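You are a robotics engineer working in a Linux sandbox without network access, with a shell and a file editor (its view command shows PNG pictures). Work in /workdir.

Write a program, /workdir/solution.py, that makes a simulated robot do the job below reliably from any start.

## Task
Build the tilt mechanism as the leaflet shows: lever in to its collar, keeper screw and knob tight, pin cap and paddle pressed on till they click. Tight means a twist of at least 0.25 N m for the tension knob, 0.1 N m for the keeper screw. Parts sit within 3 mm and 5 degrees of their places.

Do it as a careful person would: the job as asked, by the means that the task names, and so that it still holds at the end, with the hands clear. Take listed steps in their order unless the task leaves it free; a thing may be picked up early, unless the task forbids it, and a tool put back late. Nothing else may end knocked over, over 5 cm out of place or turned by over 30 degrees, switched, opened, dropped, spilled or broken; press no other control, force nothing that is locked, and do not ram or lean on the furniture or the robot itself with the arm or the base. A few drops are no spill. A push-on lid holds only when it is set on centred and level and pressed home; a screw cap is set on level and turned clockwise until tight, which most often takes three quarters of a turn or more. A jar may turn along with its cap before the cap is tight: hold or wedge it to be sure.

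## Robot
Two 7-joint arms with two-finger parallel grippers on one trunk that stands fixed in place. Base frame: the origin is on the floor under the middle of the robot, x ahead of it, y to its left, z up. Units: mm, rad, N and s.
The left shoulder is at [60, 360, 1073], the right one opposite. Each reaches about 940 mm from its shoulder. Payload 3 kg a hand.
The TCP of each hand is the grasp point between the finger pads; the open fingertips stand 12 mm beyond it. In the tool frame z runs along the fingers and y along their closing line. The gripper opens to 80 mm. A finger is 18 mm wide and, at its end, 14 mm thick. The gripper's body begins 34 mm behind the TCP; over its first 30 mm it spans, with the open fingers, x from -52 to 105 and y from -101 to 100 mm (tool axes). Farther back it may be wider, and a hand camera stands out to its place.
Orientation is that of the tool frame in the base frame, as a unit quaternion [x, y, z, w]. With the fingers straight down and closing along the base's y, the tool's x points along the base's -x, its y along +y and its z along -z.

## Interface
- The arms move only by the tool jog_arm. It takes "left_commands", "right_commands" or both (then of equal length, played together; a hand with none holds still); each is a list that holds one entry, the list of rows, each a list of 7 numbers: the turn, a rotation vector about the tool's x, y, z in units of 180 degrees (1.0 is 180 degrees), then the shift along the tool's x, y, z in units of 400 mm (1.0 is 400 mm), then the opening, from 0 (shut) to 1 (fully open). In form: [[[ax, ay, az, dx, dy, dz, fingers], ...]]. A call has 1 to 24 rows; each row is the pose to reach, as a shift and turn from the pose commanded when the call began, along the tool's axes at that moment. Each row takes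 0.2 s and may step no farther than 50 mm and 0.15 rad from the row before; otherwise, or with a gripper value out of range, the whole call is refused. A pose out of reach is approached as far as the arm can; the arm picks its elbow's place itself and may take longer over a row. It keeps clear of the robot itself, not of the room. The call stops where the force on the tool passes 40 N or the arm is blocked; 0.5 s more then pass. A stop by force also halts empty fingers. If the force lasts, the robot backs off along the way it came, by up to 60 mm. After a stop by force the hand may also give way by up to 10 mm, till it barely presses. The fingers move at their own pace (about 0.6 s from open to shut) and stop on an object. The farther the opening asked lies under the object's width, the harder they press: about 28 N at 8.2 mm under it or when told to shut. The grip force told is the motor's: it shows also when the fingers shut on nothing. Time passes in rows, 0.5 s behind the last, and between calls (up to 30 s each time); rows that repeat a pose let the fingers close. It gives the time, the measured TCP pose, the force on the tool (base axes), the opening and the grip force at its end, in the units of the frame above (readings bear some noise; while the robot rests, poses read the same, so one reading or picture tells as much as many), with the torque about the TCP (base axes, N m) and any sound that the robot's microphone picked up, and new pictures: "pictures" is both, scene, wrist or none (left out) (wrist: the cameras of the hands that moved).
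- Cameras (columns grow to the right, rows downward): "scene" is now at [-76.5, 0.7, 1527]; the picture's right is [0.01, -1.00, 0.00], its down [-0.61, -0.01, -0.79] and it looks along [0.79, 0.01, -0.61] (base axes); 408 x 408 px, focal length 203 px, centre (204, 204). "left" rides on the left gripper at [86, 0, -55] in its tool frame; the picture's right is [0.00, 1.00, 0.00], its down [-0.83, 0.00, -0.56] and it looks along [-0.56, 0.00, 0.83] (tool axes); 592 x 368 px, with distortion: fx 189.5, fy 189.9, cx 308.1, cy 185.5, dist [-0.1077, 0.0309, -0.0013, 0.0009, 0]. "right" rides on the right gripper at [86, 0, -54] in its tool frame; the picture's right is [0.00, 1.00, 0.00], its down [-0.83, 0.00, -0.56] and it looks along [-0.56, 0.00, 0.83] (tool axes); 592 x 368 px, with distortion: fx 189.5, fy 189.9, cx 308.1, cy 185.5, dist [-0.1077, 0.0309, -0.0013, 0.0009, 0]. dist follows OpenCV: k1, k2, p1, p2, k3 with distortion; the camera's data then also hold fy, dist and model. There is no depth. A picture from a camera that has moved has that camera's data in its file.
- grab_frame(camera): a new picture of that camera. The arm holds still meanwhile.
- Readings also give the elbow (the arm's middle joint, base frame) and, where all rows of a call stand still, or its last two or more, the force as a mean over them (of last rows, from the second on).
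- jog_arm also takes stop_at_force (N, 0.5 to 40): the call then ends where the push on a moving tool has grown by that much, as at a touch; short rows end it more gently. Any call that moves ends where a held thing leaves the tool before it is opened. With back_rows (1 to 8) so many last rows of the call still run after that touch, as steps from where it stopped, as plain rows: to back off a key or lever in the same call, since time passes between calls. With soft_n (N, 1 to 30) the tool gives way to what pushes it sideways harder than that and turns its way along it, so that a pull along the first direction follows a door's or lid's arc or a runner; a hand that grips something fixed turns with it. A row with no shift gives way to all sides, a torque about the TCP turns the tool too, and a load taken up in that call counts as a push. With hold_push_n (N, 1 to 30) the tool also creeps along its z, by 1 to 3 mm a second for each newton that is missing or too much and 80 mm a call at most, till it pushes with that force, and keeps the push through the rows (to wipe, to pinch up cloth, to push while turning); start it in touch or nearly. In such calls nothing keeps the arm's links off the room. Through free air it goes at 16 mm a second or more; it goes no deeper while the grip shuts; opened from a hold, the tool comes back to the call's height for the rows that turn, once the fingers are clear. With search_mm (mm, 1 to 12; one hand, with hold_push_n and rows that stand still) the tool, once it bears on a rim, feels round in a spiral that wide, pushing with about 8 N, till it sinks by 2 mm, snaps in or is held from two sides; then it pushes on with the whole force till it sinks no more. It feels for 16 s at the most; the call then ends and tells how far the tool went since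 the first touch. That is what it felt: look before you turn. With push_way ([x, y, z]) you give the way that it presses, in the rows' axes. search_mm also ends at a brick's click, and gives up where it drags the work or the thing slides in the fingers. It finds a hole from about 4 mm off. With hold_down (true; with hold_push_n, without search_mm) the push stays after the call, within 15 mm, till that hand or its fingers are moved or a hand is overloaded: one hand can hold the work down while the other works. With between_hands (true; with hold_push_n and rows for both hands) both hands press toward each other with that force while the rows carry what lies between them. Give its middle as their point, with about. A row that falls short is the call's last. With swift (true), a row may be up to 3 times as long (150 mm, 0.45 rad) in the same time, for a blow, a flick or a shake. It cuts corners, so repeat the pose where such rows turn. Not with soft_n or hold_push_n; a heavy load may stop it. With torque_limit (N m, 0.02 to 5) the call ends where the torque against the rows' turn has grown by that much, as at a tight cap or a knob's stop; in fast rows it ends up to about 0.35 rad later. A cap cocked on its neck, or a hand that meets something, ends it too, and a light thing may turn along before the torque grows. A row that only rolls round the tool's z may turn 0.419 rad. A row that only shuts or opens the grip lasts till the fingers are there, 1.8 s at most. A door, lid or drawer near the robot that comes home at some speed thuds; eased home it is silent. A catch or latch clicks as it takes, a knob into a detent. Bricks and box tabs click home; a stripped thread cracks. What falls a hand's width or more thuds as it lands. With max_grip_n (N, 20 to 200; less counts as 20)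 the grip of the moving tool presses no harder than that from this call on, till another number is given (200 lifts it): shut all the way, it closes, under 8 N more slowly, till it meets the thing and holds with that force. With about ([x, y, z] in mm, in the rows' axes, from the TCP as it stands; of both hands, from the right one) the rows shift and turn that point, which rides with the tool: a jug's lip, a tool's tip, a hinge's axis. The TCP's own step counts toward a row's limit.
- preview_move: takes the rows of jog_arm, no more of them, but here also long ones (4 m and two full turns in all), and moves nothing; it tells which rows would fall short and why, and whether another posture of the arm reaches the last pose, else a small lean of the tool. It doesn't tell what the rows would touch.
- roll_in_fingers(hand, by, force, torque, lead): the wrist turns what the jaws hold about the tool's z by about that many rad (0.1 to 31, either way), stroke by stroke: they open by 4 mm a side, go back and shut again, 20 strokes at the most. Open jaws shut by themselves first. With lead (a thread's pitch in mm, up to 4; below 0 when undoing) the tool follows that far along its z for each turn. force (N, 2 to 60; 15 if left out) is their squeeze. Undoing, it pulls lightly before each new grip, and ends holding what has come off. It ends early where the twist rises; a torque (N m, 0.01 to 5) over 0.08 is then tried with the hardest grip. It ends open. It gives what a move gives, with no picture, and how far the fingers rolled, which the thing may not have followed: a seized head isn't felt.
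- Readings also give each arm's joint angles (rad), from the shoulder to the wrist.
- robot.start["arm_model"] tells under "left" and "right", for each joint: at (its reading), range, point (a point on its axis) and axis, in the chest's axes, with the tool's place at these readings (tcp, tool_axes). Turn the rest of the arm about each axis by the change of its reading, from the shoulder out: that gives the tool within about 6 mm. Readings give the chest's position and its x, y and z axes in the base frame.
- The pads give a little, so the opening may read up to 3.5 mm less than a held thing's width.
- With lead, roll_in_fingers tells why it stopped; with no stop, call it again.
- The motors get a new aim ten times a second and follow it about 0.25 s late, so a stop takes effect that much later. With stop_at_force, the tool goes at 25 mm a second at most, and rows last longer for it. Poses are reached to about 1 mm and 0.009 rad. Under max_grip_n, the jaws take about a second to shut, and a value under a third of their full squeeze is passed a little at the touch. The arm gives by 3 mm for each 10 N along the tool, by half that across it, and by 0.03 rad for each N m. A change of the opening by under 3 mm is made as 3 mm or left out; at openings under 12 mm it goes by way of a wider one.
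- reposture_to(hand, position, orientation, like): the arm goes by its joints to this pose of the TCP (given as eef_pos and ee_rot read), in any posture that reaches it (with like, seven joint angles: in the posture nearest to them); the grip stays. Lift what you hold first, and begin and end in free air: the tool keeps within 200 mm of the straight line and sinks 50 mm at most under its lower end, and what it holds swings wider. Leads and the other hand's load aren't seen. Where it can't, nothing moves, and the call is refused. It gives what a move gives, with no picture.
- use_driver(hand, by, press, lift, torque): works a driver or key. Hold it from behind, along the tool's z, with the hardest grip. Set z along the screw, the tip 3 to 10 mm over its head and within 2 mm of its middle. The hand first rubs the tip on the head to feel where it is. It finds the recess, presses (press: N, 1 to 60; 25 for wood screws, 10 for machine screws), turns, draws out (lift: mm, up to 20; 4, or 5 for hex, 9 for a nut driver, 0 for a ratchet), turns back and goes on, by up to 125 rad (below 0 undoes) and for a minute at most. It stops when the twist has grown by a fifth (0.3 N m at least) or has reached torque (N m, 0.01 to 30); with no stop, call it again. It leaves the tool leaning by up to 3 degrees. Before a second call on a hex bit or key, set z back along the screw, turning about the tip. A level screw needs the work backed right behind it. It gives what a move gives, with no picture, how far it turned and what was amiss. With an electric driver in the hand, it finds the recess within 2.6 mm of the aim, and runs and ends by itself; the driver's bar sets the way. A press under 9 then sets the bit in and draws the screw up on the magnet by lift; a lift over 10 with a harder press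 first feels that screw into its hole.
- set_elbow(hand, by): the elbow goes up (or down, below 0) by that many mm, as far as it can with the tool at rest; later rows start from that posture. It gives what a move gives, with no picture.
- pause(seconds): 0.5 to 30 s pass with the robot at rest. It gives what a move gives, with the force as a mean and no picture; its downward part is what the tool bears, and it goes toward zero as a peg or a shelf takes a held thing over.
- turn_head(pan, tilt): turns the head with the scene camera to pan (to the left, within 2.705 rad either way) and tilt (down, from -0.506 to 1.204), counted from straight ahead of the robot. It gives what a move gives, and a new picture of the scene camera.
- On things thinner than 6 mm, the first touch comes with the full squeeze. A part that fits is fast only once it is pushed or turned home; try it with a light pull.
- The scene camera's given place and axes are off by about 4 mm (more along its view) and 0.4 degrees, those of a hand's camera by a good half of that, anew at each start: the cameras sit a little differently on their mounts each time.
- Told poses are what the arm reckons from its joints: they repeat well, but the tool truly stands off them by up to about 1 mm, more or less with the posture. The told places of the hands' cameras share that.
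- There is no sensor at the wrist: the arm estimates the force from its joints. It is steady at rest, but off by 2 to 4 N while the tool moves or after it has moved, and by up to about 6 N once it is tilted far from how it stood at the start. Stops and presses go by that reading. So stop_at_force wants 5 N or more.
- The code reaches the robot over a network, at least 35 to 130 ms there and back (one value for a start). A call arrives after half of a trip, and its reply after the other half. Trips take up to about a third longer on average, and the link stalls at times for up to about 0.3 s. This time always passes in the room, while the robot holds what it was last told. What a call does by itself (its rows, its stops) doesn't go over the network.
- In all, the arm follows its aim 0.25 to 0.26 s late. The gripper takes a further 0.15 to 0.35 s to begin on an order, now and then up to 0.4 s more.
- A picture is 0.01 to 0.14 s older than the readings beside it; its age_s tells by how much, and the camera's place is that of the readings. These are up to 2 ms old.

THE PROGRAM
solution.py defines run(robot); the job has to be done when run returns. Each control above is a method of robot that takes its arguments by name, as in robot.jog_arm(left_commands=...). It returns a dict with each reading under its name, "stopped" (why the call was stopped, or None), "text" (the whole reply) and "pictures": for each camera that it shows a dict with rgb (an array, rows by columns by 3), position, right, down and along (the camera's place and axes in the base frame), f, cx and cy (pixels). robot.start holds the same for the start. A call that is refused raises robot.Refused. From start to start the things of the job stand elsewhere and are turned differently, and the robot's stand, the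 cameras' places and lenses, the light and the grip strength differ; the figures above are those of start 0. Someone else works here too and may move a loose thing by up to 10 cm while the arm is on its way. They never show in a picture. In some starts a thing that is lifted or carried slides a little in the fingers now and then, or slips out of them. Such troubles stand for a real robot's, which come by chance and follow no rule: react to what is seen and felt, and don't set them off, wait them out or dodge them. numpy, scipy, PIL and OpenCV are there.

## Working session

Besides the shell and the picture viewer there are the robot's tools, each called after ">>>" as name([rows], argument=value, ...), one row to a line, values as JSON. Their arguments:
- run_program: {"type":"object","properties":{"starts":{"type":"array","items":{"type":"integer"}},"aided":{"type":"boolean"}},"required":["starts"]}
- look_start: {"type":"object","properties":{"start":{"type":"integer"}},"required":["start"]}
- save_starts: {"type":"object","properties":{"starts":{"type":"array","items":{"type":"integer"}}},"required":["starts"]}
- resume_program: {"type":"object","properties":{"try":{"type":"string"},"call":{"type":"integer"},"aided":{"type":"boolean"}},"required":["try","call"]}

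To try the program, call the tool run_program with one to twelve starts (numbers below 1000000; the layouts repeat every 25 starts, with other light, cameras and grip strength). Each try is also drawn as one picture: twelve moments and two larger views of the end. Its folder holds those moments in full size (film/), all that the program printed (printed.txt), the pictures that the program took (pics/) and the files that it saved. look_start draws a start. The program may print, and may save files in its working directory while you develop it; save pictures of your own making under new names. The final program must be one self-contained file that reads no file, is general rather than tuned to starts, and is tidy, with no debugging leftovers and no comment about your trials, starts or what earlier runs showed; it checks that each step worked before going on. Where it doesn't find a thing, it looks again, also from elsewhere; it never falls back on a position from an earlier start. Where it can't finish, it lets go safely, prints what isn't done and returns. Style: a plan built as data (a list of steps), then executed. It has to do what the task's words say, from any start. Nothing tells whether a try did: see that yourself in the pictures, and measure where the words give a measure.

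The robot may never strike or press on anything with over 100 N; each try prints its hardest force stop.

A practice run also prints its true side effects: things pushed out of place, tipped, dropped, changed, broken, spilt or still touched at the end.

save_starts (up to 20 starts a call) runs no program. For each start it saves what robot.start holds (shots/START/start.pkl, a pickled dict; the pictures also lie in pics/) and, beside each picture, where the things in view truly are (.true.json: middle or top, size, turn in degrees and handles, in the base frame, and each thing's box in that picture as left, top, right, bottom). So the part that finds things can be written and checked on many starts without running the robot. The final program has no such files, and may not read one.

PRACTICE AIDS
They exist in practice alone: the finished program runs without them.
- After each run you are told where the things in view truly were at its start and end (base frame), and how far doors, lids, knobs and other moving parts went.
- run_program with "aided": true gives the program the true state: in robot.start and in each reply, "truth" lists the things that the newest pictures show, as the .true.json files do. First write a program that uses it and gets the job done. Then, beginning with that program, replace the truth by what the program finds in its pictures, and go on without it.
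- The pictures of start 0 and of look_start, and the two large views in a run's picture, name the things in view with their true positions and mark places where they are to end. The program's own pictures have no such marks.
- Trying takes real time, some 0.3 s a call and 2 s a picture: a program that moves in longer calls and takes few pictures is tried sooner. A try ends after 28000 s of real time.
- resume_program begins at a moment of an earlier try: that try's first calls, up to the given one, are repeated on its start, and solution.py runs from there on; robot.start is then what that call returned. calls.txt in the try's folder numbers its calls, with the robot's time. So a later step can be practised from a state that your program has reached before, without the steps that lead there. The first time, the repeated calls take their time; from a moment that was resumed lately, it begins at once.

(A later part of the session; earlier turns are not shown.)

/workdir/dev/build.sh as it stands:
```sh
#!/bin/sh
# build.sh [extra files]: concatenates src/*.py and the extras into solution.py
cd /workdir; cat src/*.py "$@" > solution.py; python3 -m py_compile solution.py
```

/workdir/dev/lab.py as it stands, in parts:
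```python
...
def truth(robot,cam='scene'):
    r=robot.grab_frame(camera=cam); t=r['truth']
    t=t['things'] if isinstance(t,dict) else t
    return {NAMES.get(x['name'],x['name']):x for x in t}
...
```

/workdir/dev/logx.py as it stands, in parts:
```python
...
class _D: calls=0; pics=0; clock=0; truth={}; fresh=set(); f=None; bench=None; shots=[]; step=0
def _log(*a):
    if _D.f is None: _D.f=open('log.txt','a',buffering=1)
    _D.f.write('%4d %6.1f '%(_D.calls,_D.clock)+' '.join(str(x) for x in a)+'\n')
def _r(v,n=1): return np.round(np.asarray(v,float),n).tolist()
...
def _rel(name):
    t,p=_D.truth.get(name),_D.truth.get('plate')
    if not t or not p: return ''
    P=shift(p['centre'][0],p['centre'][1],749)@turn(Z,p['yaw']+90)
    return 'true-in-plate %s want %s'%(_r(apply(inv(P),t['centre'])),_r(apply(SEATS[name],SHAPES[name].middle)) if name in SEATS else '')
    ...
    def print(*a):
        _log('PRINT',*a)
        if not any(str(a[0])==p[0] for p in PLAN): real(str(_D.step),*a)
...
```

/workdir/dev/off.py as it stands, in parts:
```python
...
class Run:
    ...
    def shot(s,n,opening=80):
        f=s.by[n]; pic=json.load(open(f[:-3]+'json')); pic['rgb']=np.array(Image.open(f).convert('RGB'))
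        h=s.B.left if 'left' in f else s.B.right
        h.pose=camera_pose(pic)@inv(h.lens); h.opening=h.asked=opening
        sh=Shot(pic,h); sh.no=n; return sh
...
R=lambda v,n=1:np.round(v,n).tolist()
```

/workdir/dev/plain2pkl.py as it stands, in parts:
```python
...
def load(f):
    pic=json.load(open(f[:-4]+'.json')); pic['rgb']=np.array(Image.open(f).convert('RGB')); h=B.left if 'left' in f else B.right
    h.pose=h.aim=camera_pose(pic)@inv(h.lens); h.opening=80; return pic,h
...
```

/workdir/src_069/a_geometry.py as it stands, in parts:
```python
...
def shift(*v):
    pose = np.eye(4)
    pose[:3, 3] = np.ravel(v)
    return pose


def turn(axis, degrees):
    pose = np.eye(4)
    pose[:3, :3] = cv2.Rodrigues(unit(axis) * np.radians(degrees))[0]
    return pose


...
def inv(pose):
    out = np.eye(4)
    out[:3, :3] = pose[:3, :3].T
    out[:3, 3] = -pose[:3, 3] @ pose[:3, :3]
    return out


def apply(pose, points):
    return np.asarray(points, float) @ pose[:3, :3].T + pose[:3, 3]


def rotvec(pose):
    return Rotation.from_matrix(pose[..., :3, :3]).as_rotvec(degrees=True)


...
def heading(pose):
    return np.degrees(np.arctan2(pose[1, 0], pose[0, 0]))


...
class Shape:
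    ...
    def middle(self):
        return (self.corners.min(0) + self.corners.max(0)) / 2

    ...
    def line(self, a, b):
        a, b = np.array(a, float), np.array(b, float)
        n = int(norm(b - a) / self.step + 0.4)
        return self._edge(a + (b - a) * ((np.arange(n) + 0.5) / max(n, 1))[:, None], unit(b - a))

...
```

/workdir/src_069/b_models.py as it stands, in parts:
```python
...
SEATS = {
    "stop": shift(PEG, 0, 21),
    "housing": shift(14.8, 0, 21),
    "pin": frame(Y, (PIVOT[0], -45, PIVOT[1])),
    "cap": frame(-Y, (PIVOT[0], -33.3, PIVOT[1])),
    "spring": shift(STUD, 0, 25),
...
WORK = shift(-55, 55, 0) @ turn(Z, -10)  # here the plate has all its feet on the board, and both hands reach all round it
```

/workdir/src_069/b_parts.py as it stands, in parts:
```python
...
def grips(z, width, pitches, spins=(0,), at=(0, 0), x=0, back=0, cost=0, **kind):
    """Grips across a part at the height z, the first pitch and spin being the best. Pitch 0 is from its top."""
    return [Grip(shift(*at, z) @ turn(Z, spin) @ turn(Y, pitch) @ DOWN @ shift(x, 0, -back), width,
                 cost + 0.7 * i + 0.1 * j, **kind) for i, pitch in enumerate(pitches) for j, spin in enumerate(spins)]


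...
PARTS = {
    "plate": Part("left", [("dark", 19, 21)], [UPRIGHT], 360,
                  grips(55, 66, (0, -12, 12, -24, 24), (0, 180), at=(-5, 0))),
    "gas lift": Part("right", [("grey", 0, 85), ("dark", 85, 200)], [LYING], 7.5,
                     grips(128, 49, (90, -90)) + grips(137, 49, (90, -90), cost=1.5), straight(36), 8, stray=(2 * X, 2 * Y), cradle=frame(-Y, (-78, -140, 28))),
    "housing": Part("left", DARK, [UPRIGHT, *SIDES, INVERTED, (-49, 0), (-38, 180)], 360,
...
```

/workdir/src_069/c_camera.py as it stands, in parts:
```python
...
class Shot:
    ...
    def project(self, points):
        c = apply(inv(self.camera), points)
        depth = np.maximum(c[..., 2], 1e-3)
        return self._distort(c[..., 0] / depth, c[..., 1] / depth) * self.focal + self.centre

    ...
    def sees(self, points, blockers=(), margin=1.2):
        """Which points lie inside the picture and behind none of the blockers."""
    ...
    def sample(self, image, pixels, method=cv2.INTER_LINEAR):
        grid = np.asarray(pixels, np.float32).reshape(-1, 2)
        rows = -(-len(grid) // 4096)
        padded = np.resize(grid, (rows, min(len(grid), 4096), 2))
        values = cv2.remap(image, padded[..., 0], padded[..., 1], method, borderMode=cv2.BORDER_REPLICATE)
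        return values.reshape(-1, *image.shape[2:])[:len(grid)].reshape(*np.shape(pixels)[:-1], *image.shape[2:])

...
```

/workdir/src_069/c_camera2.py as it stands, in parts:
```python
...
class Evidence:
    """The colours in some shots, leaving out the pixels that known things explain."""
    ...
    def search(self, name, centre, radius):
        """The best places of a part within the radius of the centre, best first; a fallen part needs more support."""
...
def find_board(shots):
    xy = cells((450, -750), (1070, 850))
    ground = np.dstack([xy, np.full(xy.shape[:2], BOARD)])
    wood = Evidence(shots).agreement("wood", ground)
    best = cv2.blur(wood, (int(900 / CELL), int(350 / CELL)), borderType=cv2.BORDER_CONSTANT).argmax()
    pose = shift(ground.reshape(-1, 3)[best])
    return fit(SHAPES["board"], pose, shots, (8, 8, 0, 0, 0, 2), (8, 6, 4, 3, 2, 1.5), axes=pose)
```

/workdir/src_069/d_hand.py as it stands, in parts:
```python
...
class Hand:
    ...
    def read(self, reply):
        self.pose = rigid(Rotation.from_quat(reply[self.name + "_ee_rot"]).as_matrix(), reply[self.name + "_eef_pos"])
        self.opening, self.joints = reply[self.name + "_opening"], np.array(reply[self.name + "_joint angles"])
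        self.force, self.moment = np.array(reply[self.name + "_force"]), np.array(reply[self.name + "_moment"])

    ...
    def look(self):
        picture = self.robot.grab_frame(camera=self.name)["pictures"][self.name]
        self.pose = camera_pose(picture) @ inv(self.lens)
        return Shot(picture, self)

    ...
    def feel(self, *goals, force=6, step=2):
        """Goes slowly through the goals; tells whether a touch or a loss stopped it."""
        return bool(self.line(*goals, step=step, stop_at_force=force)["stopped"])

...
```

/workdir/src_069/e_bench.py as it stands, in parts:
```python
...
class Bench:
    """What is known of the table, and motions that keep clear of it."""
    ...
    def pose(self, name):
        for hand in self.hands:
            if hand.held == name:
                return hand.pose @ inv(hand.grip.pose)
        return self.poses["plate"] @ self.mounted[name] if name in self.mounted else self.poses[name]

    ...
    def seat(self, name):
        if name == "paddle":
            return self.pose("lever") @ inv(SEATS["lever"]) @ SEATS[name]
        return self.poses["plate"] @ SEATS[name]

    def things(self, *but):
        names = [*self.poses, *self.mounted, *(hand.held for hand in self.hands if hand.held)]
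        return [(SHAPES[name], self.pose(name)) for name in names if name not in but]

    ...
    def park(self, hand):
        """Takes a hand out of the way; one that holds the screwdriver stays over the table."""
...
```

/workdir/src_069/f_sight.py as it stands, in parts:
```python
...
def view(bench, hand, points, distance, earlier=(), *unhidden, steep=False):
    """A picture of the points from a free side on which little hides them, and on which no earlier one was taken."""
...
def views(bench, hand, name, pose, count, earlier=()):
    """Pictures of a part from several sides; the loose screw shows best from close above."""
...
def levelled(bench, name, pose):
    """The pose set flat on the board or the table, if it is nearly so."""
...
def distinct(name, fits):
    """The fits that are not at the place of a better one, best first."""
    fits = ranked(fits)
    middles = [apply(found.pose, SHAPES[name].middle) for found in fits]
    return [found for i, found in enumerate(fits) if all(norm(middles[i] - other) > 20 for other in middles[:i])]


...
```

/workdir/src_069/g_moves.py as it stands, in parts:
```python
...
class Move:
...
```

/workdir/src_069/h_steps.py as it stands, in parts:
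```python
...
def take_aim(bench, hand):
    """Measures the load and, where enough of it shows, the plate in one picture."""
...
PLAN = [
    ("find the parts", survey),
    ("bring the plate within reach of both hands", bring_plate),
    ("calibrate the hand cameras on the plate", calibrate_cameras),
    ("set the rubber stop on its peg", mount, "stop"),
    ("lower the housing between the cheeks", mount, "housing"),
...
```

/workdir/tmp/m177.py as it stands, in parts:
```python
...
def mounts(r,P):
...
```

```bash
cd /workdir; ls runs/070_start177 runs/070_start181; sed -n 368,400p runs/070_start177/calls.txt | cut -c1-210; cat src/e_bench.py
```

```text
runs/070_start177:
calls.txt
film
film.png
pics
printed.txt
solution.py

runs/070_start181:
calls.txt
film
film.png
pics
printed.txt
solution.py
368 860.5 s roll_in_fingers
369 861.9 s jog_arm
370 864.2 s jog_arm
371 865.9 s jog_arm
372 867.5 s jog_arm
373 867.5 s grab_frame
374 871.2 s jog_arm
375 876.3 s jog_arm
376 876.4 s grab_frame
377 878.9 s jog_arm
378 878.9 s grab_frame
379 884.5 s jog_arm
380 884.5 s grab_frame
381 887.1 s jog_arm
382 888.1 s jog_arm
383 890.8 s jog_arm
384 890.8 s grab_frame
385 893.4 s jog_arm
386 894.8 s jog_arm
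387 896.4 s jog_arm
388 897.9 s jog_arm
389 902.7 s jog_arm
390 902.7 s grab_frame
391 903.6 s jog_arm
392 905.9 s jog_arm
393 906.7 s jog_arm
394 908.6 s jog_arm
395 909.4 s jog_arm
396 911.5 s jog_arm
397 912.2 s jog_arm
398 914.5 s jog_arm
399 915.2 s jog_arm
400 917.4 s jog_arm


# ---------------------------------------------------------------- the bench: where things are, and the ways between them

class Bench:
    """What is known of the table, and motions that keep clear of it."""

    def __init__(self, robot):
        self.hands = self.left, self.right = Hand(robot, "left"), Hand(robot, "right")
        self.left.other, self.right.other = self.right, self.left
        self.poses = {}  # the board and the loose things
        self.mounted = {}  # the parts on the plate, in its frame
        self.missing = {}  # where parts that are being looked for were last; the hands still keep clear of there
        self.rivals = {}  # other places at which the survey saw something like a part
        self.vain = {name: [] for name in PARTS}  # the points at which a part seemed to be but was not to be had
        self.watcher = None  # the hand that last measured the plate
        self.homes = {}  # where things lay before they were first taken
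        self.screw_tight = False

    @property
    def board(self):
        return self.poses["board"]

    def hand_for(self, name):
        if name == DRIVER and name in self.poses and self.middle(name)[1] > self.board[1, 3] + 60:
            return self.left
        return getattr(self, PARTS[name].hand)

    def pose(self, name):
        for hand in self.hands:
            if hand.held == name:
                return hand.pose @ inv(hand.grip.pose)
        return self.poses["plate"] @ self.mounted[name] if name in self.mounted else self.poses[name]

    def middle(self, name):
        return apply(self.pose(name), SHAPES[name].middle)

    def seat(self, name):
        if name == "paddle":
            return self.pose("lever") @ inv(SEATS["lever"]) @ SEATS[name]
        return self.poses["plate"] @ SEATS[name]

    def things(self, *but):
        names = [*self.poses, *self.mounted, *(hand.held for hand in self.hands if hand.held)]
        return [(SHAPES[name], self.pose(name)) for name in names if name not in but]

    def points(self, *but):
        ghosts = [(SHAPES[name], pose) for name, pose in self.missing.items()]
        return np.vstack([apply(pose, shape.cloud) for shape, pose in self.things(*but) + ghosts])

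    def cloud(self, hand, *but):
        """Points on everything that the hand must not meet."""
        other = hand.other
        arm = other.arm.links(other.joints[None])[0][:, None] + 75 * unit(np.indices((3, 3, 3)).reshape(3, -1).T - 1)
        return np.vstack([self.points(hand.held, *but), apply(other.pose, other.shape().cloud), arm.reshape(-1, 3)])

    def headroom(self, shape, pose):
        corners = apply(pose, shape.corners)
        return (corners[:, 2] - floor(self.board, corners, 1.5)).min()

    def room(self, hand, tool, cloud):
        """The room around a hand and its load."""
        bodies = [(hand.shape(), tool)] + ([(SHAPES[hand.held], tool @ inv(hand.grip.pose))] if hand.held else [])
        return min(min(gap(*body, cloud), self.headroom(*body)) for body in bodies)

    def rate(self, hand, ways, opening, cloud, costs=0, tight=1.0):
        """The index and the cost of the best of several ways, each a list of poses of the tool."""
        shape, best, least = hand.shape(min(opening, 80)), None, np.inf
        costs = np.zeros(len(ways)) + costs
        open_ways = [i for i, way in enumerate(ways) if all(self.headroom(shape, tool) > 0.3 for tool in way)]
        if not open_ways:
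            return best, least
        strain, joints = hand.arm.strain([ways[i][end] for end in (0, -1) for i in open_ways])
        costs = costs[open_ways] + strain.reshape(2, -1).max(0)
        costs += [3 * sum(map(hand.failures, ways[i])) for i in open_ways]
        links = hand.arm.links(joints[:len(open_ways)])
        for k in np.argsort(costs):
            if costs[k] - 0.3 >= least:
                break
            over = links[k][links[k][:, 0] > 460]
            if (over[:, 2] < BOARD + 75).any() or norm(cloud[::3, None] - links[k][-3:]).min() < 75:
                continue
            gaps = []
            for tool in ways[open_ways[k]]:
                gaps.append(gap(shape, tool, cloud))
                if gaps[-1] < tight:
                    break
            cost = costs[k] + 4 / (min(gaps) + 1) - 0.01 * np.mean(gaps) if min(gaps) >= tight else np.inf
            if cost < least:
                best, least = open_ways[k], cost
        return best, least

    def path(self, hand, start, goal, joints, cloud):
        """Rows that rise as far as is needed to pass over things, and the last joints; None if there is no way."""
        ends = [(pose[:3, 3], self.room(hand, pose, cloud) - 1.5) for pose in (start, goal)]
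        wanted = lambda pose: min(20, *(room + 0.1 * norm(pose[:3, 3] - end) for end, room in ends))
        needed = lambda pose: min(6, *(room + 0.03 * norm(pose[:3, 3] - end) - 1 for end, room in ends))
        raised = lambda pose, z: shift(0, 0, max(z - pose[2, 3], 0)) @ pose
        least = min(start[2, 3], goal[2, 3])
        if not hand.held and norm(goal[:2, 3] - start[:2, 3]) > 60:
            least = max(least, OVERHEAD + 15)
        best, most = None, -np.inf
        for back, z in itertools.product((0, 60), least + np.arange(0, 330, 22)):
            away, near = start @ shift(0, 0, -back), goal @ shift(0, 0, -back)
            across, last = hand.sweep(raised(away, z), raised(near, z), joints)
            if last is None:
                continue
            poses = hand.route([away, raised(away, z)], 20, start=start) + across + hand.route([near, goal], 20, start=across[-1])
            spare = np.inf
            for pose in poses:
                room = self.room(hand, pose, cloud)
                spare = min(spare, room - wanted(pose)) if room >= needed(pose) else -np.inf
                if spare <= most + 1:
                    break
            else:
                best, most = (poses, last), spare
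            if most >= -1:
                break
        return best

    def follow(self, hand, poses, cloud):
        """Runs through rows: quickly in the open, and slowly and by feel where they near something."""
        low = lambda pose: apply(pose, hand.shape().corners)[:, 2].min() < OVERHEAD
        rooms = [self.room(hand, pose, cloud) for pose in [hand.aim, *poses]]
        close = [min(before, after) < 18 or (low(b) and b[2, 3] < a[2, 3] - 1)
                 for before, after, a, b in zip(rooms, rooms[1:], [hand.aim, *poses], poses)]
        for careful, run in itertools.groupby(zip(close, poses), key=lambda pair: pair[0]):
            rows = [pose for _, pose in run]
            reply = hand.rows(rows, **({"stop_at_force": min(11 + 0.7 * norm(hand.force), 26)} if careful else {}))
            if reply["stopped"] or hand.short_of(rows[-1]):
                hand.barred.append(poses[-1])
                raise Trouble(f"the {hand.name} hand did not get through: {reply['stopped'] or 'out of reach'}")

    def journey(self, hand, goal, cloud):
        """The rows to the goal, if need be by way of a step aside or of an easy posture."""
        direct = self.path(hand, hand.aim, goal, hand.joints, cloud)
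        if direct:
            return direct[0]
        easy = [shift(620, self.board[1, 3] + 260 * hand.side, 1000) @ turn(Z, roll) @ DOWN for roll in (0, 90, -90)]
        for via in [shift(step) @ hand.aim for step in (-100 * X, 100 * Z)] + easy:
            first = self.path(hand, hand.aim, via, hand.joints, cloud)
            second = first and self.path(hand, via, goal, first[1], cloud)
            if second:
                return first[0] + second[0]
        hand.barred.append(goal)
        raise Trouble(f"the {hand.name} hand has no free way")

    def travel(self, hand, goal, opening=None):
        """Goes to the goal and ends there with the given opening."""
        if hand.drift > 1.3 and not hand.held:
            self.park(hand)
        opening, cloud = hand.asked if opening is None else opening, self.cloud(hand)
        hand.fingers(min(hand.asked, opening))
        self.follow(hand, self.journey(hand, goal, cloud), cloud)
        hand.fingers(opening)

    def park(self, hand):
        """Takes a hand out of the way; one that holds the screwdriver stays over the table."""
        goal = shift(720, self.board[1, 3] + 400 * hand.side, 1030) @ DOWN if hand.held else parked(hand)
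        if hand.held in (None, DRIVER) and hand.miss(goal) > 20:
            cloud = self.cloud(hand)
            self.follow(hand, self.journey(hand, goal, cloud), cloud)
        if hand.drift > 0.45 and not hand.held:
            hand.reposture(goal)

    def unwind(self, hand):
        """Gets an arm out of a posture from which it finds no way: straight up, then by its joints to where it parks."""
        height = self.points(hand.held, "surroundings")[:, 2].max() + 170
        hand.feel(shift(0, 0, max(height - hand.aim[2, 3], 0)) @ hand.aim, force=12, step=5)
        if hand.pose[2, 3] > height - 30:
            hand.reposture(shift(250 * bool(hand.held), 0, max(height - parked(hand)[2, 3], 0)) @ parked(hand))


OVERHEAD = BOARD + 86  # no loose thing reaches above this


def parked(hand):
    return shift(470, 420 * hand.side, 1040) @ DOWN


def gap(shape, pose, cloud):
    """The room between a shape and the cloud, up to 40 mm."""
    near = apply(inv(pose), cloud)
    near = near[((near > shape.corners.min(0) - 40) & (near < shape.corners.max(0) + 40)).all(1)]
    return min(shape.distance(near).min(), 40) if len(near) else 40
```

```bash
cd /workdir; cat runs/070_start181/printed.txt | sed -n 10,45p; grep -n "grab_frame" runs/070_start181/calls.txt | awk '{printf "%s %s %s %s| ", $1,$2,$3,$4}' | cut -c1-200; sed -n 540,640p runs/070_start181/calls.txt | cut -c1-130
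```

```text
  trouble: the left hand did not get through: stopped in row 6 (left hand): the held thing left the tool; the commanded pose is now the measured one
set the sleeve over the spring
lay the washer on the spring
  trouble: the left hand did not get through: stopped in row 9 (left hand): the held thing left the tool; the commanded pose is now the measured one
lay the washer on the spring
screw the tension knob on tight
push the lever in to its collar
set the keeper over the lever
  trouble: the right hand did not get through: stopped in row 1 (right hand): the held thing left the tool; the commanded pose is now the measured one
set the keeper over the lever
set the keeper screw in its hole
  trouble: the screw does not go in
set the keeper screw in its hole
  trouble: the screw does not go in
set the keeper screw in its hole
tighten the keeper screw
  trouble: the left hand did not get through: stopped in row 3 (left hand): the force on the tool changed by as much as was asked; the commanded pose now lies on the row's line, as far along as the tool got
tighten the keeper screw
  trouble: the left hand did not get through: stopped in row 7 (left hand): the held thing left the tool; the commanded pose is now the measured one
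tighten the keeper screw
  trouble: the keeper is not in its seat
set the keeper over the lever
  trouble: the screw is not in its seat
set the keeper over the lever
  trouble: the right hand did not get hold of the keeper
set the keeper over the lever
  trouble: the right hand did not get hold of the keeper
set the keeper over the lever
  trouble: the right hand did not get hold of the keeper
set the keeper over the lever
  trouble: the keeper is no longer where it was
set the keeper over the lever
  trouble: the right hand did not get hold of the keeper
set the keeper over the lever
  trouble: the right hand did not get hold of the keeper
set the keeper over the lever
1:1 0.1 s grab_frame| 3:3 1.8 s grab_frame| 5:5 3.1 s grab_frame| 7:7 5.2 s grab_frame| 9:9 6.8 s grab_frame| 11:11 10.0 s grab_frame| 13:13 11.8 s grab_frame| 15:15 13.2 s grab_frame| 17:17 15.3 s gr
540 1296.9 s jog_arm
541 1297.0 s grab_frame
542 1299.8 s jog_arm
543 1301.2 s jog_arm
544 1302.6 s jog_arm
545 1304.2 s jog_arm
546 1310.5 s jog_arm
547 1314.8 s jog_arm
548 1316.8 s jog_arm
549 1316.9 s grab_frame
550 1318.0 s jog_arm
551 1320.5 s jog_arm
552 1321.3 s jog_arm
553 1323.8 s jog_arm
554 1324.7 s jog_arm
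555 1327.2 s jog_arm
556 1328.1 s jog_arm
557 1331.2 s jog_arm
558 1332.0 s jog_arm
559 1334.7 s jog_arm
560 1335.6 s jog_arm
561 1338.5 s jog_arm
562 1339.3 s jog_arm
563 1342.4 s jog_arm
564 1343.2 s jog_arm
565 1346.2 s jog_arm
566 1347.1 s jog_arm
567 1350.3 s jog_arm
568 1351.2 s jog_arm
569 1354.7 s jog_arm
570 1355.5 s jog_arm
571 1358.8 s jog_arm
572 1359.7 s jog_arm
573 1363.0 s jog_arm
574 1363.8 s jog_arm
575 1364.7 s jog_arm
576 1366.5 s jog_arm
577 1370.1 s jog_arm
578 1375.5 s jog_arm
579 1378.3 s jog_arm
580 1382.5 s jog_arm
581 1382.5 s grab_frame
582 1385.9 s jog_arm
583 1387.3 s jog_arm
584 1389.7 s jog_arm
585 1394.9 s jog_arm
586 1396.9 s jog_arm
587 1397.0 s grab_frame
588 1401.6 s jog_arm
589 1404.4 s jog_arm
590 1404.5 s grab_frame
591 1408.2 s jog_arm
592 1411.0 s jog_arm
593 1411.1 s grab_frame
594 1416.7 s jog_arm
595 1419.5 s jog_arm
596 1419.7 s grab_frame
597 1424.5 s jog_arm
598 1428.6 s jog_arm
599 1431.0 s jog_arm
600 1431.1 s grab_frame
601 1433.8 s jog_arm
602 1435.4 s jog_arm
603 1437.0 s jog_arm
604 1438.6 s jog_arm
605 1444.9 s jog_arm
606 1449.1 s jog_arm
607 1451.0 s jog_arm
608 1451.1 s grab_frame
609 1452.2 s jog_arm
610 1454.7 s jog_arm
611 1455.5 s jog_arm
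612 1458.1 s jog_arm
613 1458.9 s jog_arm
614 1462.0 s jog_arm
615 1462.9 s jog_arm
616 1466.0 s jog_arm
617 1466.8 s jog_arm
618 1470.7 s jog_arm
619 1472.1 s jog_arm
620 1474.7 s jog_arm
621 1480.6 s jog_arm
622 1482.9 s jog_arm
623 1484.9 s jog_arm
624 1485.0 s grab_frame
625 1486.1 s jog_arm
626 1486.3 s grab_frame
627 1489.4 s jog_arm
628 1489.5 s grab_frame
629 1493.6 s jog_arm
630 1493.7 s grab_frame
631 1495.8 s jog_arm
632 1497.1 s jog_arm
633 1499.9 s jog_arm
634 1500.0 s grab_frame
635 1502.7 s jog_arm
636 1504.1 s jog_arm
637 1505.7 s jog_arm
638 1507.5 s jog_arm
639 1510.6 s jog_arm
640 1510.7 s grab_frame
```

```bash
cd /workdir; export OMP_NUM_THREADS=1
cat > dev/mkstate.py <<'E'
"""mkstate.py RUN: surveys a plain run's first pictures offline and saves the poses"""
exec(open('/workdir/dev/off.py').read())
name=sys.argv[1]; r=Run(name); B=r.B
shots=[r.shot(n) for n in sorted(n for n in r.by if n>0)[:10]]
board=find_board(shots); B.poses={'board':board.pose,'surroundings':board.pose}
ground=apply(board.pose,list(itertools.product(range(-160,161,10),range(-430,431,10),[0])))
for hand in B.hands:
    hand.wood=np.median(np.vstack([s.sample(s.smooth,s.project(ground[s.sees(ground)])) for s in shots if s.hand is hand]),0)
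for least,n in itertools.product((.33,.15),PARTS):
    if n not in B.poses:
        f=distinct(n,Evidence(shots,B.board,B.things()).search(n,B.board[:3,3],999))[0]
        if f.support>least: B.poses[n]=levelled(B,n,f.pose)
print({n:R(B.middle(n),0) for n in B.poses if n in PARTS})
m=pickle.load(open('/workdir/tmp/mounts.pkl','rb')); print(m.keys()); 
pickle.dump(dict(poses=B.poses,wood=[h.wood for h in B.hands],mounts=m.get(name,[h.mount for h in B.hands])),open('/workdir/tmp/sv_%s.pkl'%name,'wb'))
print([R(x,2) for x in m.get(name,[])],[R(h.mount,2) for h in B.hands])
E
(python3 dev/mkstate.py 070_start177 > tmp/o1.txt 2>&1 & python3 dev/mkstate.py 070_start181 > tmp/o2.txt 2>&1; wait); cat tmp/o1.txt tmp/o2.txt; cat src/c_camera.py | sed -n 1,184p
```

```text
{'plate': [799.0, 139.0, 790.0], 'gas lift': [694.0, -142.0, 776.0], 'housing': [701.0, 298.0, 788.0], 'screwdriver': [849.0, -149.0, 759.0], 'paddle': [775.0, -149.0, 757.0], 'lever': [632.0, -93.0, 762.0], 'pin': [630.0, 418.0, 763.0], 'washer': [759.0, 423.0, 759.0], 'stop': [836.0, 314.0, 756.0], 'cap': [732.0, -283.0, 757.0], 'keeper': [740.0, 8.0, 769.0], 'sleeve': [703.0, 543.0, 768.0], 'spring': [846.0, 411.0, 769.0], 'knob': [788.0, 496.0, 770.0], 'screw': [613.0, -335.0, 753.0]}
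dict_keys(['070_start177', '070_start175', '070_start178', '069_start167', '069_start172', '070_start181', '069_start169'])
[[-4.67, 2.9, 2.08, 0.33, -0.06, -0.22], [-2.11, -0.34, -0.85, 0.16, 0.24, -0.12]] [[-4.3, 2.42, 2.31, 0.01, -0.23, -0.21], [-1.37, -0.62, -0.7, -0.02, -0.08, 0.01]]
{'plate': [790.0, 91.0, 790.0], 'gas lift': [682.0, -190.0, 777.0], 'housing': [695.0, 249.0, 788.0], 'screwdriver': [835.0, -200.0, 759.0], 'paddle': [763.0, -198.0, 757.0], 'lever': [620.0, -139.0, 764.0], 'pin': [625.0, 370.0, 763.0], 'washer': [754.0, 374.0, 758.0], 'stop': [666.0, 315.0, 756.0], 'cap': [780.0, -302.0, 757.0], 'keeper': [793.0, -111.0, 769.0], 'sleeve': [839.0, 483.0, 767.0], 'spring': [805.0, 367.0, 769.0], 'knob': [662.0, 516.0, 764.0], 'screw': [576.0, -278.0, 744.0]}
dict_keys(['070_start177', '070_start175', '070_start178', '069_start167', '069_start172', '070_start181', '069_start169'])
[[-0.22, 0.86, 1.38, 0.17, -0.06, -0.08], [0.72, 0.37, -3.36, -0.08, 0.35, -0.03]] [[-0.21, 0.51, 1.62, -0.08, -0.07, -0.08], [1.38, 0.6, -3.41, 0.03, 0.07, 0.08]]


# ---------------------------------------------------------------- pictures and edge fitting

def camera_pose(picture):
    return rigid(np.column_stack([picture["right"], picture["down"], picture["along"]]), picture["position"])


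class Shot:
    """One picture of a hand's camera, with where it was taken from."""

    def __init__(self, picture, hand):
        self.rgb = np.asarray(picture["rgb"], np.float32)
        self.smooth = cv2.GaussianBlur(self.rgb, (0, 0), 0.6)
        self.focal = np.array([picture["f"], picture["fy"]])
        self.centre = np.array([picture["cx"], picture["cy"]])
        self.dist = np.array(picture["dist"], float)
        self.told, self.hand, self.tool, self.opening = camera_pose(picture), hand, hand.pose, hand.opening
        self.blockers = [(hand.shape(), hand.pose)]

    @property
    def camera(self):
        return self.told @ twist(self.hand.mount)

    @cached_property
    def tone(self):
        return cv2.GaussianBlur(np.log(self.rgb.mean(2) + 15), (0, 0), 1)

    @cached_property
    def grain(self):
        """The cosine and sine of twice the direction of the short edges, fading where they are faint."""
        x, y = (cv2.Sobel(np.log(self.smooth + 15), -1, *order, scale=1 / 8) for order in ((1, 0), (0, 1)))
        grain = np.dstack([(y * y - x * x).mean(2), -2 * (x * y).mean(2)]) / ((x * x + y * y).mean(2, keepdims=True) + 0.03 ** 2)
        half = np.arctan2(grain[..., 1], grain[..., 0]) / 2
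        pixels, along = np.indices(half.shape[::-1]).T, np.dstack([np.cos(half), np.sin(half)])
        goes_on = np.min([(self.sample(grain, pixels + k * along) * unit(grain)).sum(2) for k in (-15, 15)], 0)
        return np.float32(grain * ramp(goes_on, 0.3, 0.1)[..., None])

    def _distort(self, x, y):
        k1, k2, p1, p2, k3 = self.dist
        r2 = np.minimum(x * x + y * y, 5)
        k = 1 + r2 * (k1 + r2 * (k2 + r2 * k3))
        return np.stack([x * k + 2 * p1 * x * y + p2 * (r2 + 2 * x * x), y * k + p1 * (r2 + 2 * y * y) + 2 * p2 * x * y], -1)

    def project(self, points):
        c = apply(inv(self.camera), points)
        depth = np.maximum(c[..., 2], 1e-3)
        return self._distort(c[..., 0] / depth, c[..., 1] / depth) * self.focal + self.centre

    def rays(self, pixels):
        goal = (np.asarray(pixels, float) - self.centre) / self.focal
        xy = goal.copy()
        for _ in range(12):
            xy += goal - self._distort(xy[..., 0], xy[..., 1])
        return unit(np.concatenate([xy, np.ones_like(xy[..., :1])], -1) @ self.camera[:3, :3].T)

    def sees(self, points, blockers=(), margin=1.2):
        """Which points lie inside the picture and behind none of the blockers."""
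        u, v = self.project(points).T
        seen = (u > 4) & (v > 4) & (u < self.rgb.shape[1] - 5) & (v < self.rgb.shape[0] - 5)
        eye = self.camera[:3, 3]
        for shape, pose in [*self.blockers, *blockers]:
            if seen.any():
                back = inv(pose)
                solids = shape if shape is not self.blockers[0][0] else shape.front
                seen[seen] = ~solids.hides(apply(back, points[seen]), apply(back, eye), margin)
        return seen

    def sample(self, image, pixels, method=cv2.INTER_LINEAR):
        grid = np.asarray(pixels, np.float32).reshape(-1, 2)
        rows = -(-len(grid) // 4096)
        padded = np.resize(grid, (rows, min(len(grid), 4096), 2))
        values = cv2.remap(image, padded[..., 0], padded[..., 1], method, borderMode=cv2.BORDER_REPLICATE)
        return values.reshape(-1, *image.shape[2:])[:len(grid)].reshape(*np.shape(pixels)[:-1], *image.shape[2:])

    def outline(self, shape, pose, blockers=(), everything=False):
        """The model's visible edge points, their pixels and the edges' normals in the picture."""
        points, tangents = shape.edges(apply(inv(pose), self.camera[:3, 3]))
        points, tangents = apply(pose, points), tangents @ pose[:3, :3].T
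        if not everything:
            seen = self.sees(points, blockers)
            points, tangents = points[seen], tangents[seen]
        pixels = self.project(points)
        along = unit(self.project(points + 0.1 * tangents) - pixels)
        return points, pixels, along[:, ::-1] * (-1, 1)

    def along_edges(self, shape, pose, moves):
        """How many of the model's edge points have an edge of their direction, for each move in the picture."""
        eye = apply(inv(pose), self.camera[:3, 3])
        points, tangents = shape.edges(eye)
        pixels = self.project(apply(pose, points))
        x, y = unit(self.project(apply(pose, points + 0.1 * tangents)) - pixels).T
        wanted = np.c_[x * x - y * y, 2 * x * y] * norm(np.cross(tangents, unit(eye)))[:, None]
        return (self.sample(self.grain, pixels + moves) * wanted).sum((-1, -2))

    def match(self, shape, pose, reach, blockers=(), everything=False):
        """Looks across each model edge for the picture's edge.

        Returns the points, the pixels that each moves across its edge per mm, the edge's offset and its weight.
        """
        points, pixels, normals = self.outline(shape, pose, blockers, everything)
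        if not len(points):
            return points, points, np.zeros(0), np.zeros(0)
        steps = np.arange(-reach - 1, reach + 1.01, 0.5)
        across = pixels[:, None] + normals[:, None] * steps[:, None]
        along = (normals[:, ::-1] * (1, -1))[:, None]
        profile = sum(self.sample(self.smooth, across + k * along, cv2.INTER_CUBIC) for k in (-1, 0, 1)) / 3
        slope, steps = norm(profile[:, 2:] - profile[:, :-2]), steps[1:-1]
        middle = slope[:, 1:-1]
        peaks = (middle > slope[:, :-2]) & (middle >= slope[:, 2:])
        merit = peaks * np.sqrt(middle) * np.exp(-0.85 * (steps[1:-1] / reach) ** 2)
        i, j = np.arange(len(points)), merit.argmax(1) + 1
        a, b, c = slope[i, j - 1], slope[i, j], slope[i, j + 1]
        offsets = steps[j] + np.clip(0.25 * (a - c) / np.minimum(a - 2 * b + c, -1e-6), -0.5, 0.5)
        gains = np.stack([((self.project(points + 0.1 * axis) - pixels) * normals).sum(1) * 10 for axis in np.eye(3)], 1)
        return points, gains, offsets, np.clip((b - 5) / 20, 0, 1) * peaks.any(1)


def leverage(points, gains, axes):
    """Pixels per mm of shift and per degree of turn about the axes of a pose."""
    turning = np.cross(points - axes[:3, 3], gains) * np.pi / 180
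    return np.hstack([gains @ axes[:3, :3], turning @ axes[:3, :3]])


def robust_step(jacobian, offsets, weights, slack, so_far, reach):
    """A least-squares step that disregards outliers and is drawn back by the slack."""
    prior, step = 1 / np.maximum(np.asarray(slack, float), 1e-4) ** 2, np.zeros(len(slack))
    for width in (0.6, 0.4, 0.3, 0.25, 0.25):
        w = weights / (1 + ((offsets - jacobian @ step) / (max(reach, 1.6) * width)) ** 2) ** 2
        step = np.linalg.solve(jacobian.T @ (jacobian * w[:, None]) + np.diag(prior), jacobian.T @ (w * offsets) - prior * so_far)
    return step


@dataclass
class Fit:
    pose: np.ndarray
    support: float  # the share of the visible edge that the pictures confirm
    count: int


def fit(shape, pose, shots, slack, reaches=(4, 3, 2, 1.5), blockers=(), axes=None):
    """Moves a model onto its edges in the shots. slack: how far it may shift along and turn about the axes."""
    axes = shift(apply(pose, shape.corners.mean(0))) if axes is None else axes
    delta, now = np.zeros(6), pose
    for reach in reaches:
        points, gains, offsets, weights = map(np.concatenate, zip(*(s.match(shape, now, reach, blockers) for s in shots)))
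        jacobian = leverage(points, gains, axes @ shift(delta[:3]))
        step = robust_step(jacobian, offsets, weights, slack, delta, reach)
        delta = delta + step
        now = axes @ twist(delta) @ inv(axes) @ pose
    support = (weights * np.exp(-((offsets - jacobian @ step) / 0.7) ** 2)).sum() / max(len(weights), 1)
    return Fit(rigid(now[:3, :3], now[:3, 3]), support, len(weights))


def find_pads(hand, shots):
    """A first value of how the camera sits on its mount, from where the dark pads show."""
    grid = np.arange(-8, 8.1, 0.5)
    trials = np.array([(x, y, z) for z in np.arange(-13, 12, 1.0) for x in grid for y in grid])
    merit = np.zeros(len(trials))
    hand.mount = np.zeros(6)
    for shot in shots:
        points, pixels, normals = shot.outline(pad_marks(shot.opening), shot.tool, everything=True)
        middles = np.outer(np.sign(apply(inv(shot.tool), points)[:, 1]), (0, shot.opening / 2 + 4, 0)) + Z
        normals = normals * np.sign(((pixels - shot.project(apply(shot.tool, middles))) * normals).sum(1))[:, None]
        moved = shot.project(points - (trials @ shot.camera[:3, :3].T)[:, None])
        merit += np.tanh(2 * (shot.sample(shot.tone, moved + normals) - shot.sample(shot.tone, moved - normals))).mean(1)
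    hand.mount[:3] = trials[merit.argmax()]


def calibrate(hand, shots, plate=None):
    """Refines the camera's mount from the pads and, if given, from the plate, whose refined pose is returned."""
    slack, delta = np.array([2, 2, 3, 0.25, 0.25, 0.25, 5, 5, 5, 0.05, 0.05, 2]), np.zeros(6)
    for reach in (2.5, 2, 1.5, 1.5):
        blocks = []
        for shot in shots:
            points, gains, offsets, weights = shot.match(pad_marks(shot.opening), shot.tool, reach, everything=True)
            blocks.append((np.c_[-leverage(points, gains, shot.camera), 0 * gains, 0 * gains], offsets, weights * 8 / len(shots)))
            if plate is not None:
                now = plate @ twist(delta)
                points, gains, offsets, weights = shot.match(SHAPES["plate"], now, reach)
                blocks.append((np.c_[-leverage(points, gains, shot.camera), leverage(points, gains, now)], offsets, weights * 0.3))
        step = robust_step(*map(np.concatenate, zip(*blocks)), slack, np.r_[hand.mount, delta], reach)
        hand.mount, delta = hand.mount + step[:6], delta + step[6:]
    return None if plate is None else plate @ twist(delta)
```

```bash
cd /workdir; rm -f tmp/cfg.json
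cat > dev/lab177.py <<'E'


# ================================================================ DEV: resume 070_start177/389 or 070_start181/623
_binit3=Bench.__init__
def _binit4(B,robot):
    cur=dict(robot.start); n=_D.no=177 if cur['clock']<1100 else 181
    robot.start.update(pickle.load(open('/workdir/shots/%d/start.pkl'%n,'rb'))); _binit3(B,robot)
    sv=pickle.load(open('/workdir/tmp/sv_070_start%d.pkl'%n,'rb'))
    for h,m,w in zip(B.hands,sv['mounts'],sv['wood']): h.read(cur); h.aim=h.pose; h.asked=min(h.opening,80); h.mount=np.array(m); h.wood=w; h.doubt=np.ones(2)
    B.poses=sv['poses']; on=['stop','housing','pin','cap','spring','sleeve','washer','knob']+(['lever','keeper','screw'] if n==181 else [])
    for k in on: del B.poses[k]; B.mounted[k]=SEATS[k]
    if n==177:
        del B.poses['lever']; h=B.right; h.held='lever'; h.grip=PARTS['lever'].grips[0]; h.asked=0; h.move=Move(0,h,'lever',h.grip,sv['poses'].get('lever',np.eye(4)),None)
    else: B.mounted['screw']=SEATS['screw']@shift(0,0,7)
    B.poses['plate']=B.board@WORK
    B.right.look(); p=_D.truth['plate']; B.poses['plate']=shift(p['centre'][0],p['centre'][1],749)@turn(Z,p['yaw']+90)
    for k in _D.fresh: _log('TRUTH',k,{a:b for a,b in _D.truth[k].items() if a!='name'},_rel(k))
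Bench.__init__=_binit4
E
cat > dev/lab177a.py <<'E'
def _diag(B):
    h=B.right
    if _D.no==181:
        for k in range(1): views(B,h,'screw',B.pose('screw'),3)
        for k in('screw','keeper','lever','plate'): _log('TRUTH',k,{a:b for a,b in _D.truth[k].items() if a!='name'},_rel(k))
        return
    true=B.poses['plate']; seat=B.seat('lever'); rel=inv(seat)@B.pose('lever'); spin=turn(Z,heading(rel)); _log('REL',_r(rel[:3,3]),_r(rotvec(rel)))
    take_aim(B,h); seat=B.seat('lever'); _log('REL',_r((inv(seat)@B.pose('lever'))[:3,3]),'grip',_r((inv(PARTS['lever'].grips[0].pose)@h.grip.pose)[:3,3]),_r(rotvec(inv(PARTS['lever'].grips[0].pose)@h.grip.pose)))
    at=lambda p: seat@shift(p)@spin@h.grip.pose
    h.feel(at((0,0,86))); h.feel(at((0,0,78))); h.look()
    try:
        shots=[]
        for _ in range(2): shots.append(view(B,B.left,apply(seat,[(-6,-6,74),(6,6,74),(6,-6,100),(-6,6,100)]),130,shots,'lever'))
        B.park(B.left)
    except Trouble: pass
    for x,y in [(0,0),(3,0),(-3,0),(0,2.5),(0,-2.5),(6,0),(-6,0)]:
        h.feel(at((x,y,80))); h.feel(at((x,y,55)),force=5,step=1)
        rel=inv(seat)@B.pose('lever'); _log('PUSH',x,y,_r(rel[:3,3]),'F',_r(h.force@seat[:3,:3])); h.look(); _log('TRUTH',_D.truth['lever'],_rel('lever'),_rel('housing'),_D.truth['housing'].get('tilt'))
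        if rel[2,3]<60: break
        h.line(at((x,y,80)),step=3)
PLAN[:]=[('diag',_diag)]
E
sh dev/build.sh dev/logx.py dev/lab177.py dev/lab177a.py; python3 -c "
import pickle;s=pickle.load(open('/workdir/shots/177/start.pkl','rb'));print(list(s))"; ls shots/181
```

```text
['stopped', 'text', 'clock', 'left_eef_pos', 'left_ee_rot', 'left_force', 'left_moment', 'left_opening', 'left_grasp_force', 'left_joint angles', 'left_elbow', 'right_eef_pos', 'right_ee_rot', 'right_force', 'right_moment', 'right_opening', 'right_grasp_force', 'right_joint angles', 'right_elbow', 'chest position', 'chest axes', 'head pan, tilt', 'pictures', 'arm_model']
pics
start.pkl
```

>>> resume_program(try="070_start177", call=389, aided=true)

```text
start 177: the program ran to its end; ended at 922 s after 14 calls; force stops 0; side effects: tilt lever is still touched; picture: runs/072_start177/film.png
truly, at the start (base frame, mm): mechanism plate middle [798.0, 141.0, 790.0], turned -89.0 degrees; rubber stop middle [837.0, 315.0, 756.0], turned -48.0 degrees; rocker housing middle [701.0, 299.0, 787.0], turned -89.0 degrees; pivot pin middle [630.0, 419.0, 763.0], turned -179.0 degrees; tension spring middle [845.0, 413.0, 769.0], turned -106.0 degrees; spring sleeve middle [703.0, 543.0, 767.0], turned -46.0 degrees; spring washer middle [759.0, 425.0, 758.0], turned -89.0 degrees; height lever middle [632.0, -92.0, 763.0], turned -179.0 degrees; lever keeper middle [740.0, 9.0, 769.0], turned -149.0 degrees; short gas lift middle [694.0, -141.0, 777.0], turned 1.0 degrees; pin cap middle [732.0, -282.0, 757.0], turned 96.0 degrees; tension knob middle [788.0, 497.0, 770.0], turned -55.0 degrees; keeper screw middle [614.0, -334.0, 753.0], turned 26.0 degrees; height paddle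 middle [775.0, -149.0, 757.0], turned 95.0 degrees; cross screwdriver middle [847.0, -149.0, 764.0], turned -89.0 degrees; mechanism parts board middle [769.0, 100.0, 757.0], turned -89.0 degrees
truly, at the end (base frame, mm): mechanism plate middle [712.0, 153.0, 790.0], turned -99.0 degrees; rocker housing middle [727.0, 150.0, 808.0], turned -99.0 degrees; pivot pin middle [718.0, 153.0, 792.0], turned -9.0 degrees; tension spring middle [775.0, 142.0, 794.0], turned -131.0 degrees; spring sleeve middle [776.0, 142.0, 792.0], turned 126.0 degrees; spring washer middle [776.0, 142.0, 816.0], turned -159.0 degrees; height lever middle [645.0, 38.0, 802.0], turned -18.0 degrees; lever keeper middle [740.0, 9.0, 769.0], turned -149.0 degrees; short gas lift middle [693.0, -141.0, 777.0], turned 1.0 degrees; pin cap middle [711.0, 110.0, 792.0], turned -9.0 degrees; tension knob middle [777.0, 143.0, 840.0], turned -100.0 degrees; height paddle middle [775.0, -149.0, 757.0], turned 104.0 degrees; mechanism parts board middle [769.0, 100.0, 757.0], turned -89.0 degrees; cross screwdriver middle [847.0, -149.0, 764.0], turned -89.0 degrees; leaflet middle [1075.0, 70.0, 873.0], turned -87.0 degrees
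0 The tilt mechanism is built.
```

>>> resume_program(try="070_start181", call=623, aided=true)

```text
start 181: the program ran to its end; ended at 1492 s after 7 calls; force stops 0; side effects: none; picture: runs/073_start181/film.png
truly, at the start (base frame, mm): mechanism plate middle [790.0, 90.0, 790.0], turned -90.0 degrees; rubber stop middle [666.0, 316.0, 756.0], turned -2.0 degrees; rocker housing middle [695.0, 250.0, 787.0], turned -90.0 degrees; pivot pin middle [626.0, 371.0, 763.0], turned -180.0 degrees; tension spring middle [805.0, 368.0, 769.0], turned -98.0 degrees; spring sleeve middle [839.0, 483.0, 767.0], turned 41.0 degrees; spring washer middle [755.0, 375.0, 758.0], turned -90.0 degrees; height lever middle [621.0, -140.0, 763.0], turned -180.0 degrees; lever keeper middle [793.0, -112.0, 769.0], turned 176.0 degrees; short gas lift middle [682.0, -190.0, 777.0], turned 0.0 degrees; pin cap middle [780.0, -302.0, 757.0], turned 22.0 degrees; tension knob middle [662.0, 516.0, 765.0], turned 74.0 degrees; keeper screw middle [577.0, -279.0, 744.0], turned 148.0 degrees; height paddle middle [763.0, -199.0, 757.0], turned 94.0 degrees; cross screwdriver middle [835.0, -200.0, 764.0], turned -90.0 degrees; mechanism parts board middle [760.0, 50.0, 757.0], turned -90.0 degrees
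truly, at the end (base frame, mm): mechanism plate middle [706.0, 106.0, 790.0], turned -100.0 degrees; rubber stop middle [686.0, 110.0, 777.0], turned 31.0 degrees; rocker housing middle [720.0, 104.0, 808.0], turned -100.0 degrees; pivot pin middle [712.0, 108.0, 791.0], turned -9.0 degrees; tension spring middle [769.0, 95.0, 794.0], turned -138.0 degrees; spring sleeve middle [769.0, 95.0, 792.0], turned -24.0 degrees; spring washer middle [769.0, 96.0, 816.0], turned -117.0 degrees; height lever middle [649.0, 46.0, 799.0], turned 167.0 degrees; lever keeper middle [640.0, 72.0, 808.0], turned -99.0 degrees; short gas lift middle [681.0, -190.0, 777.0], turned 0.0 degrees; pin cap middle [705.0, 64.0, 791.0], turned 171.0 degrees; tension knob middle [770.0, 95.0, 840.0], turned -18.0 degrees; keeper screw middle [626.0, 76.0, 810.0], turned -61.0 degrees; height paddle middle [763.0, -199.0, 757.0], turned 89.0 degrees; mechanism parts board middle [760.0, 50.0, 757.0], turned -90.0 degrees; cross screwdriver middle [835.0, -200.0, 764.0], turned -90.0 degrees
0 The tilt mechanism is built.
```

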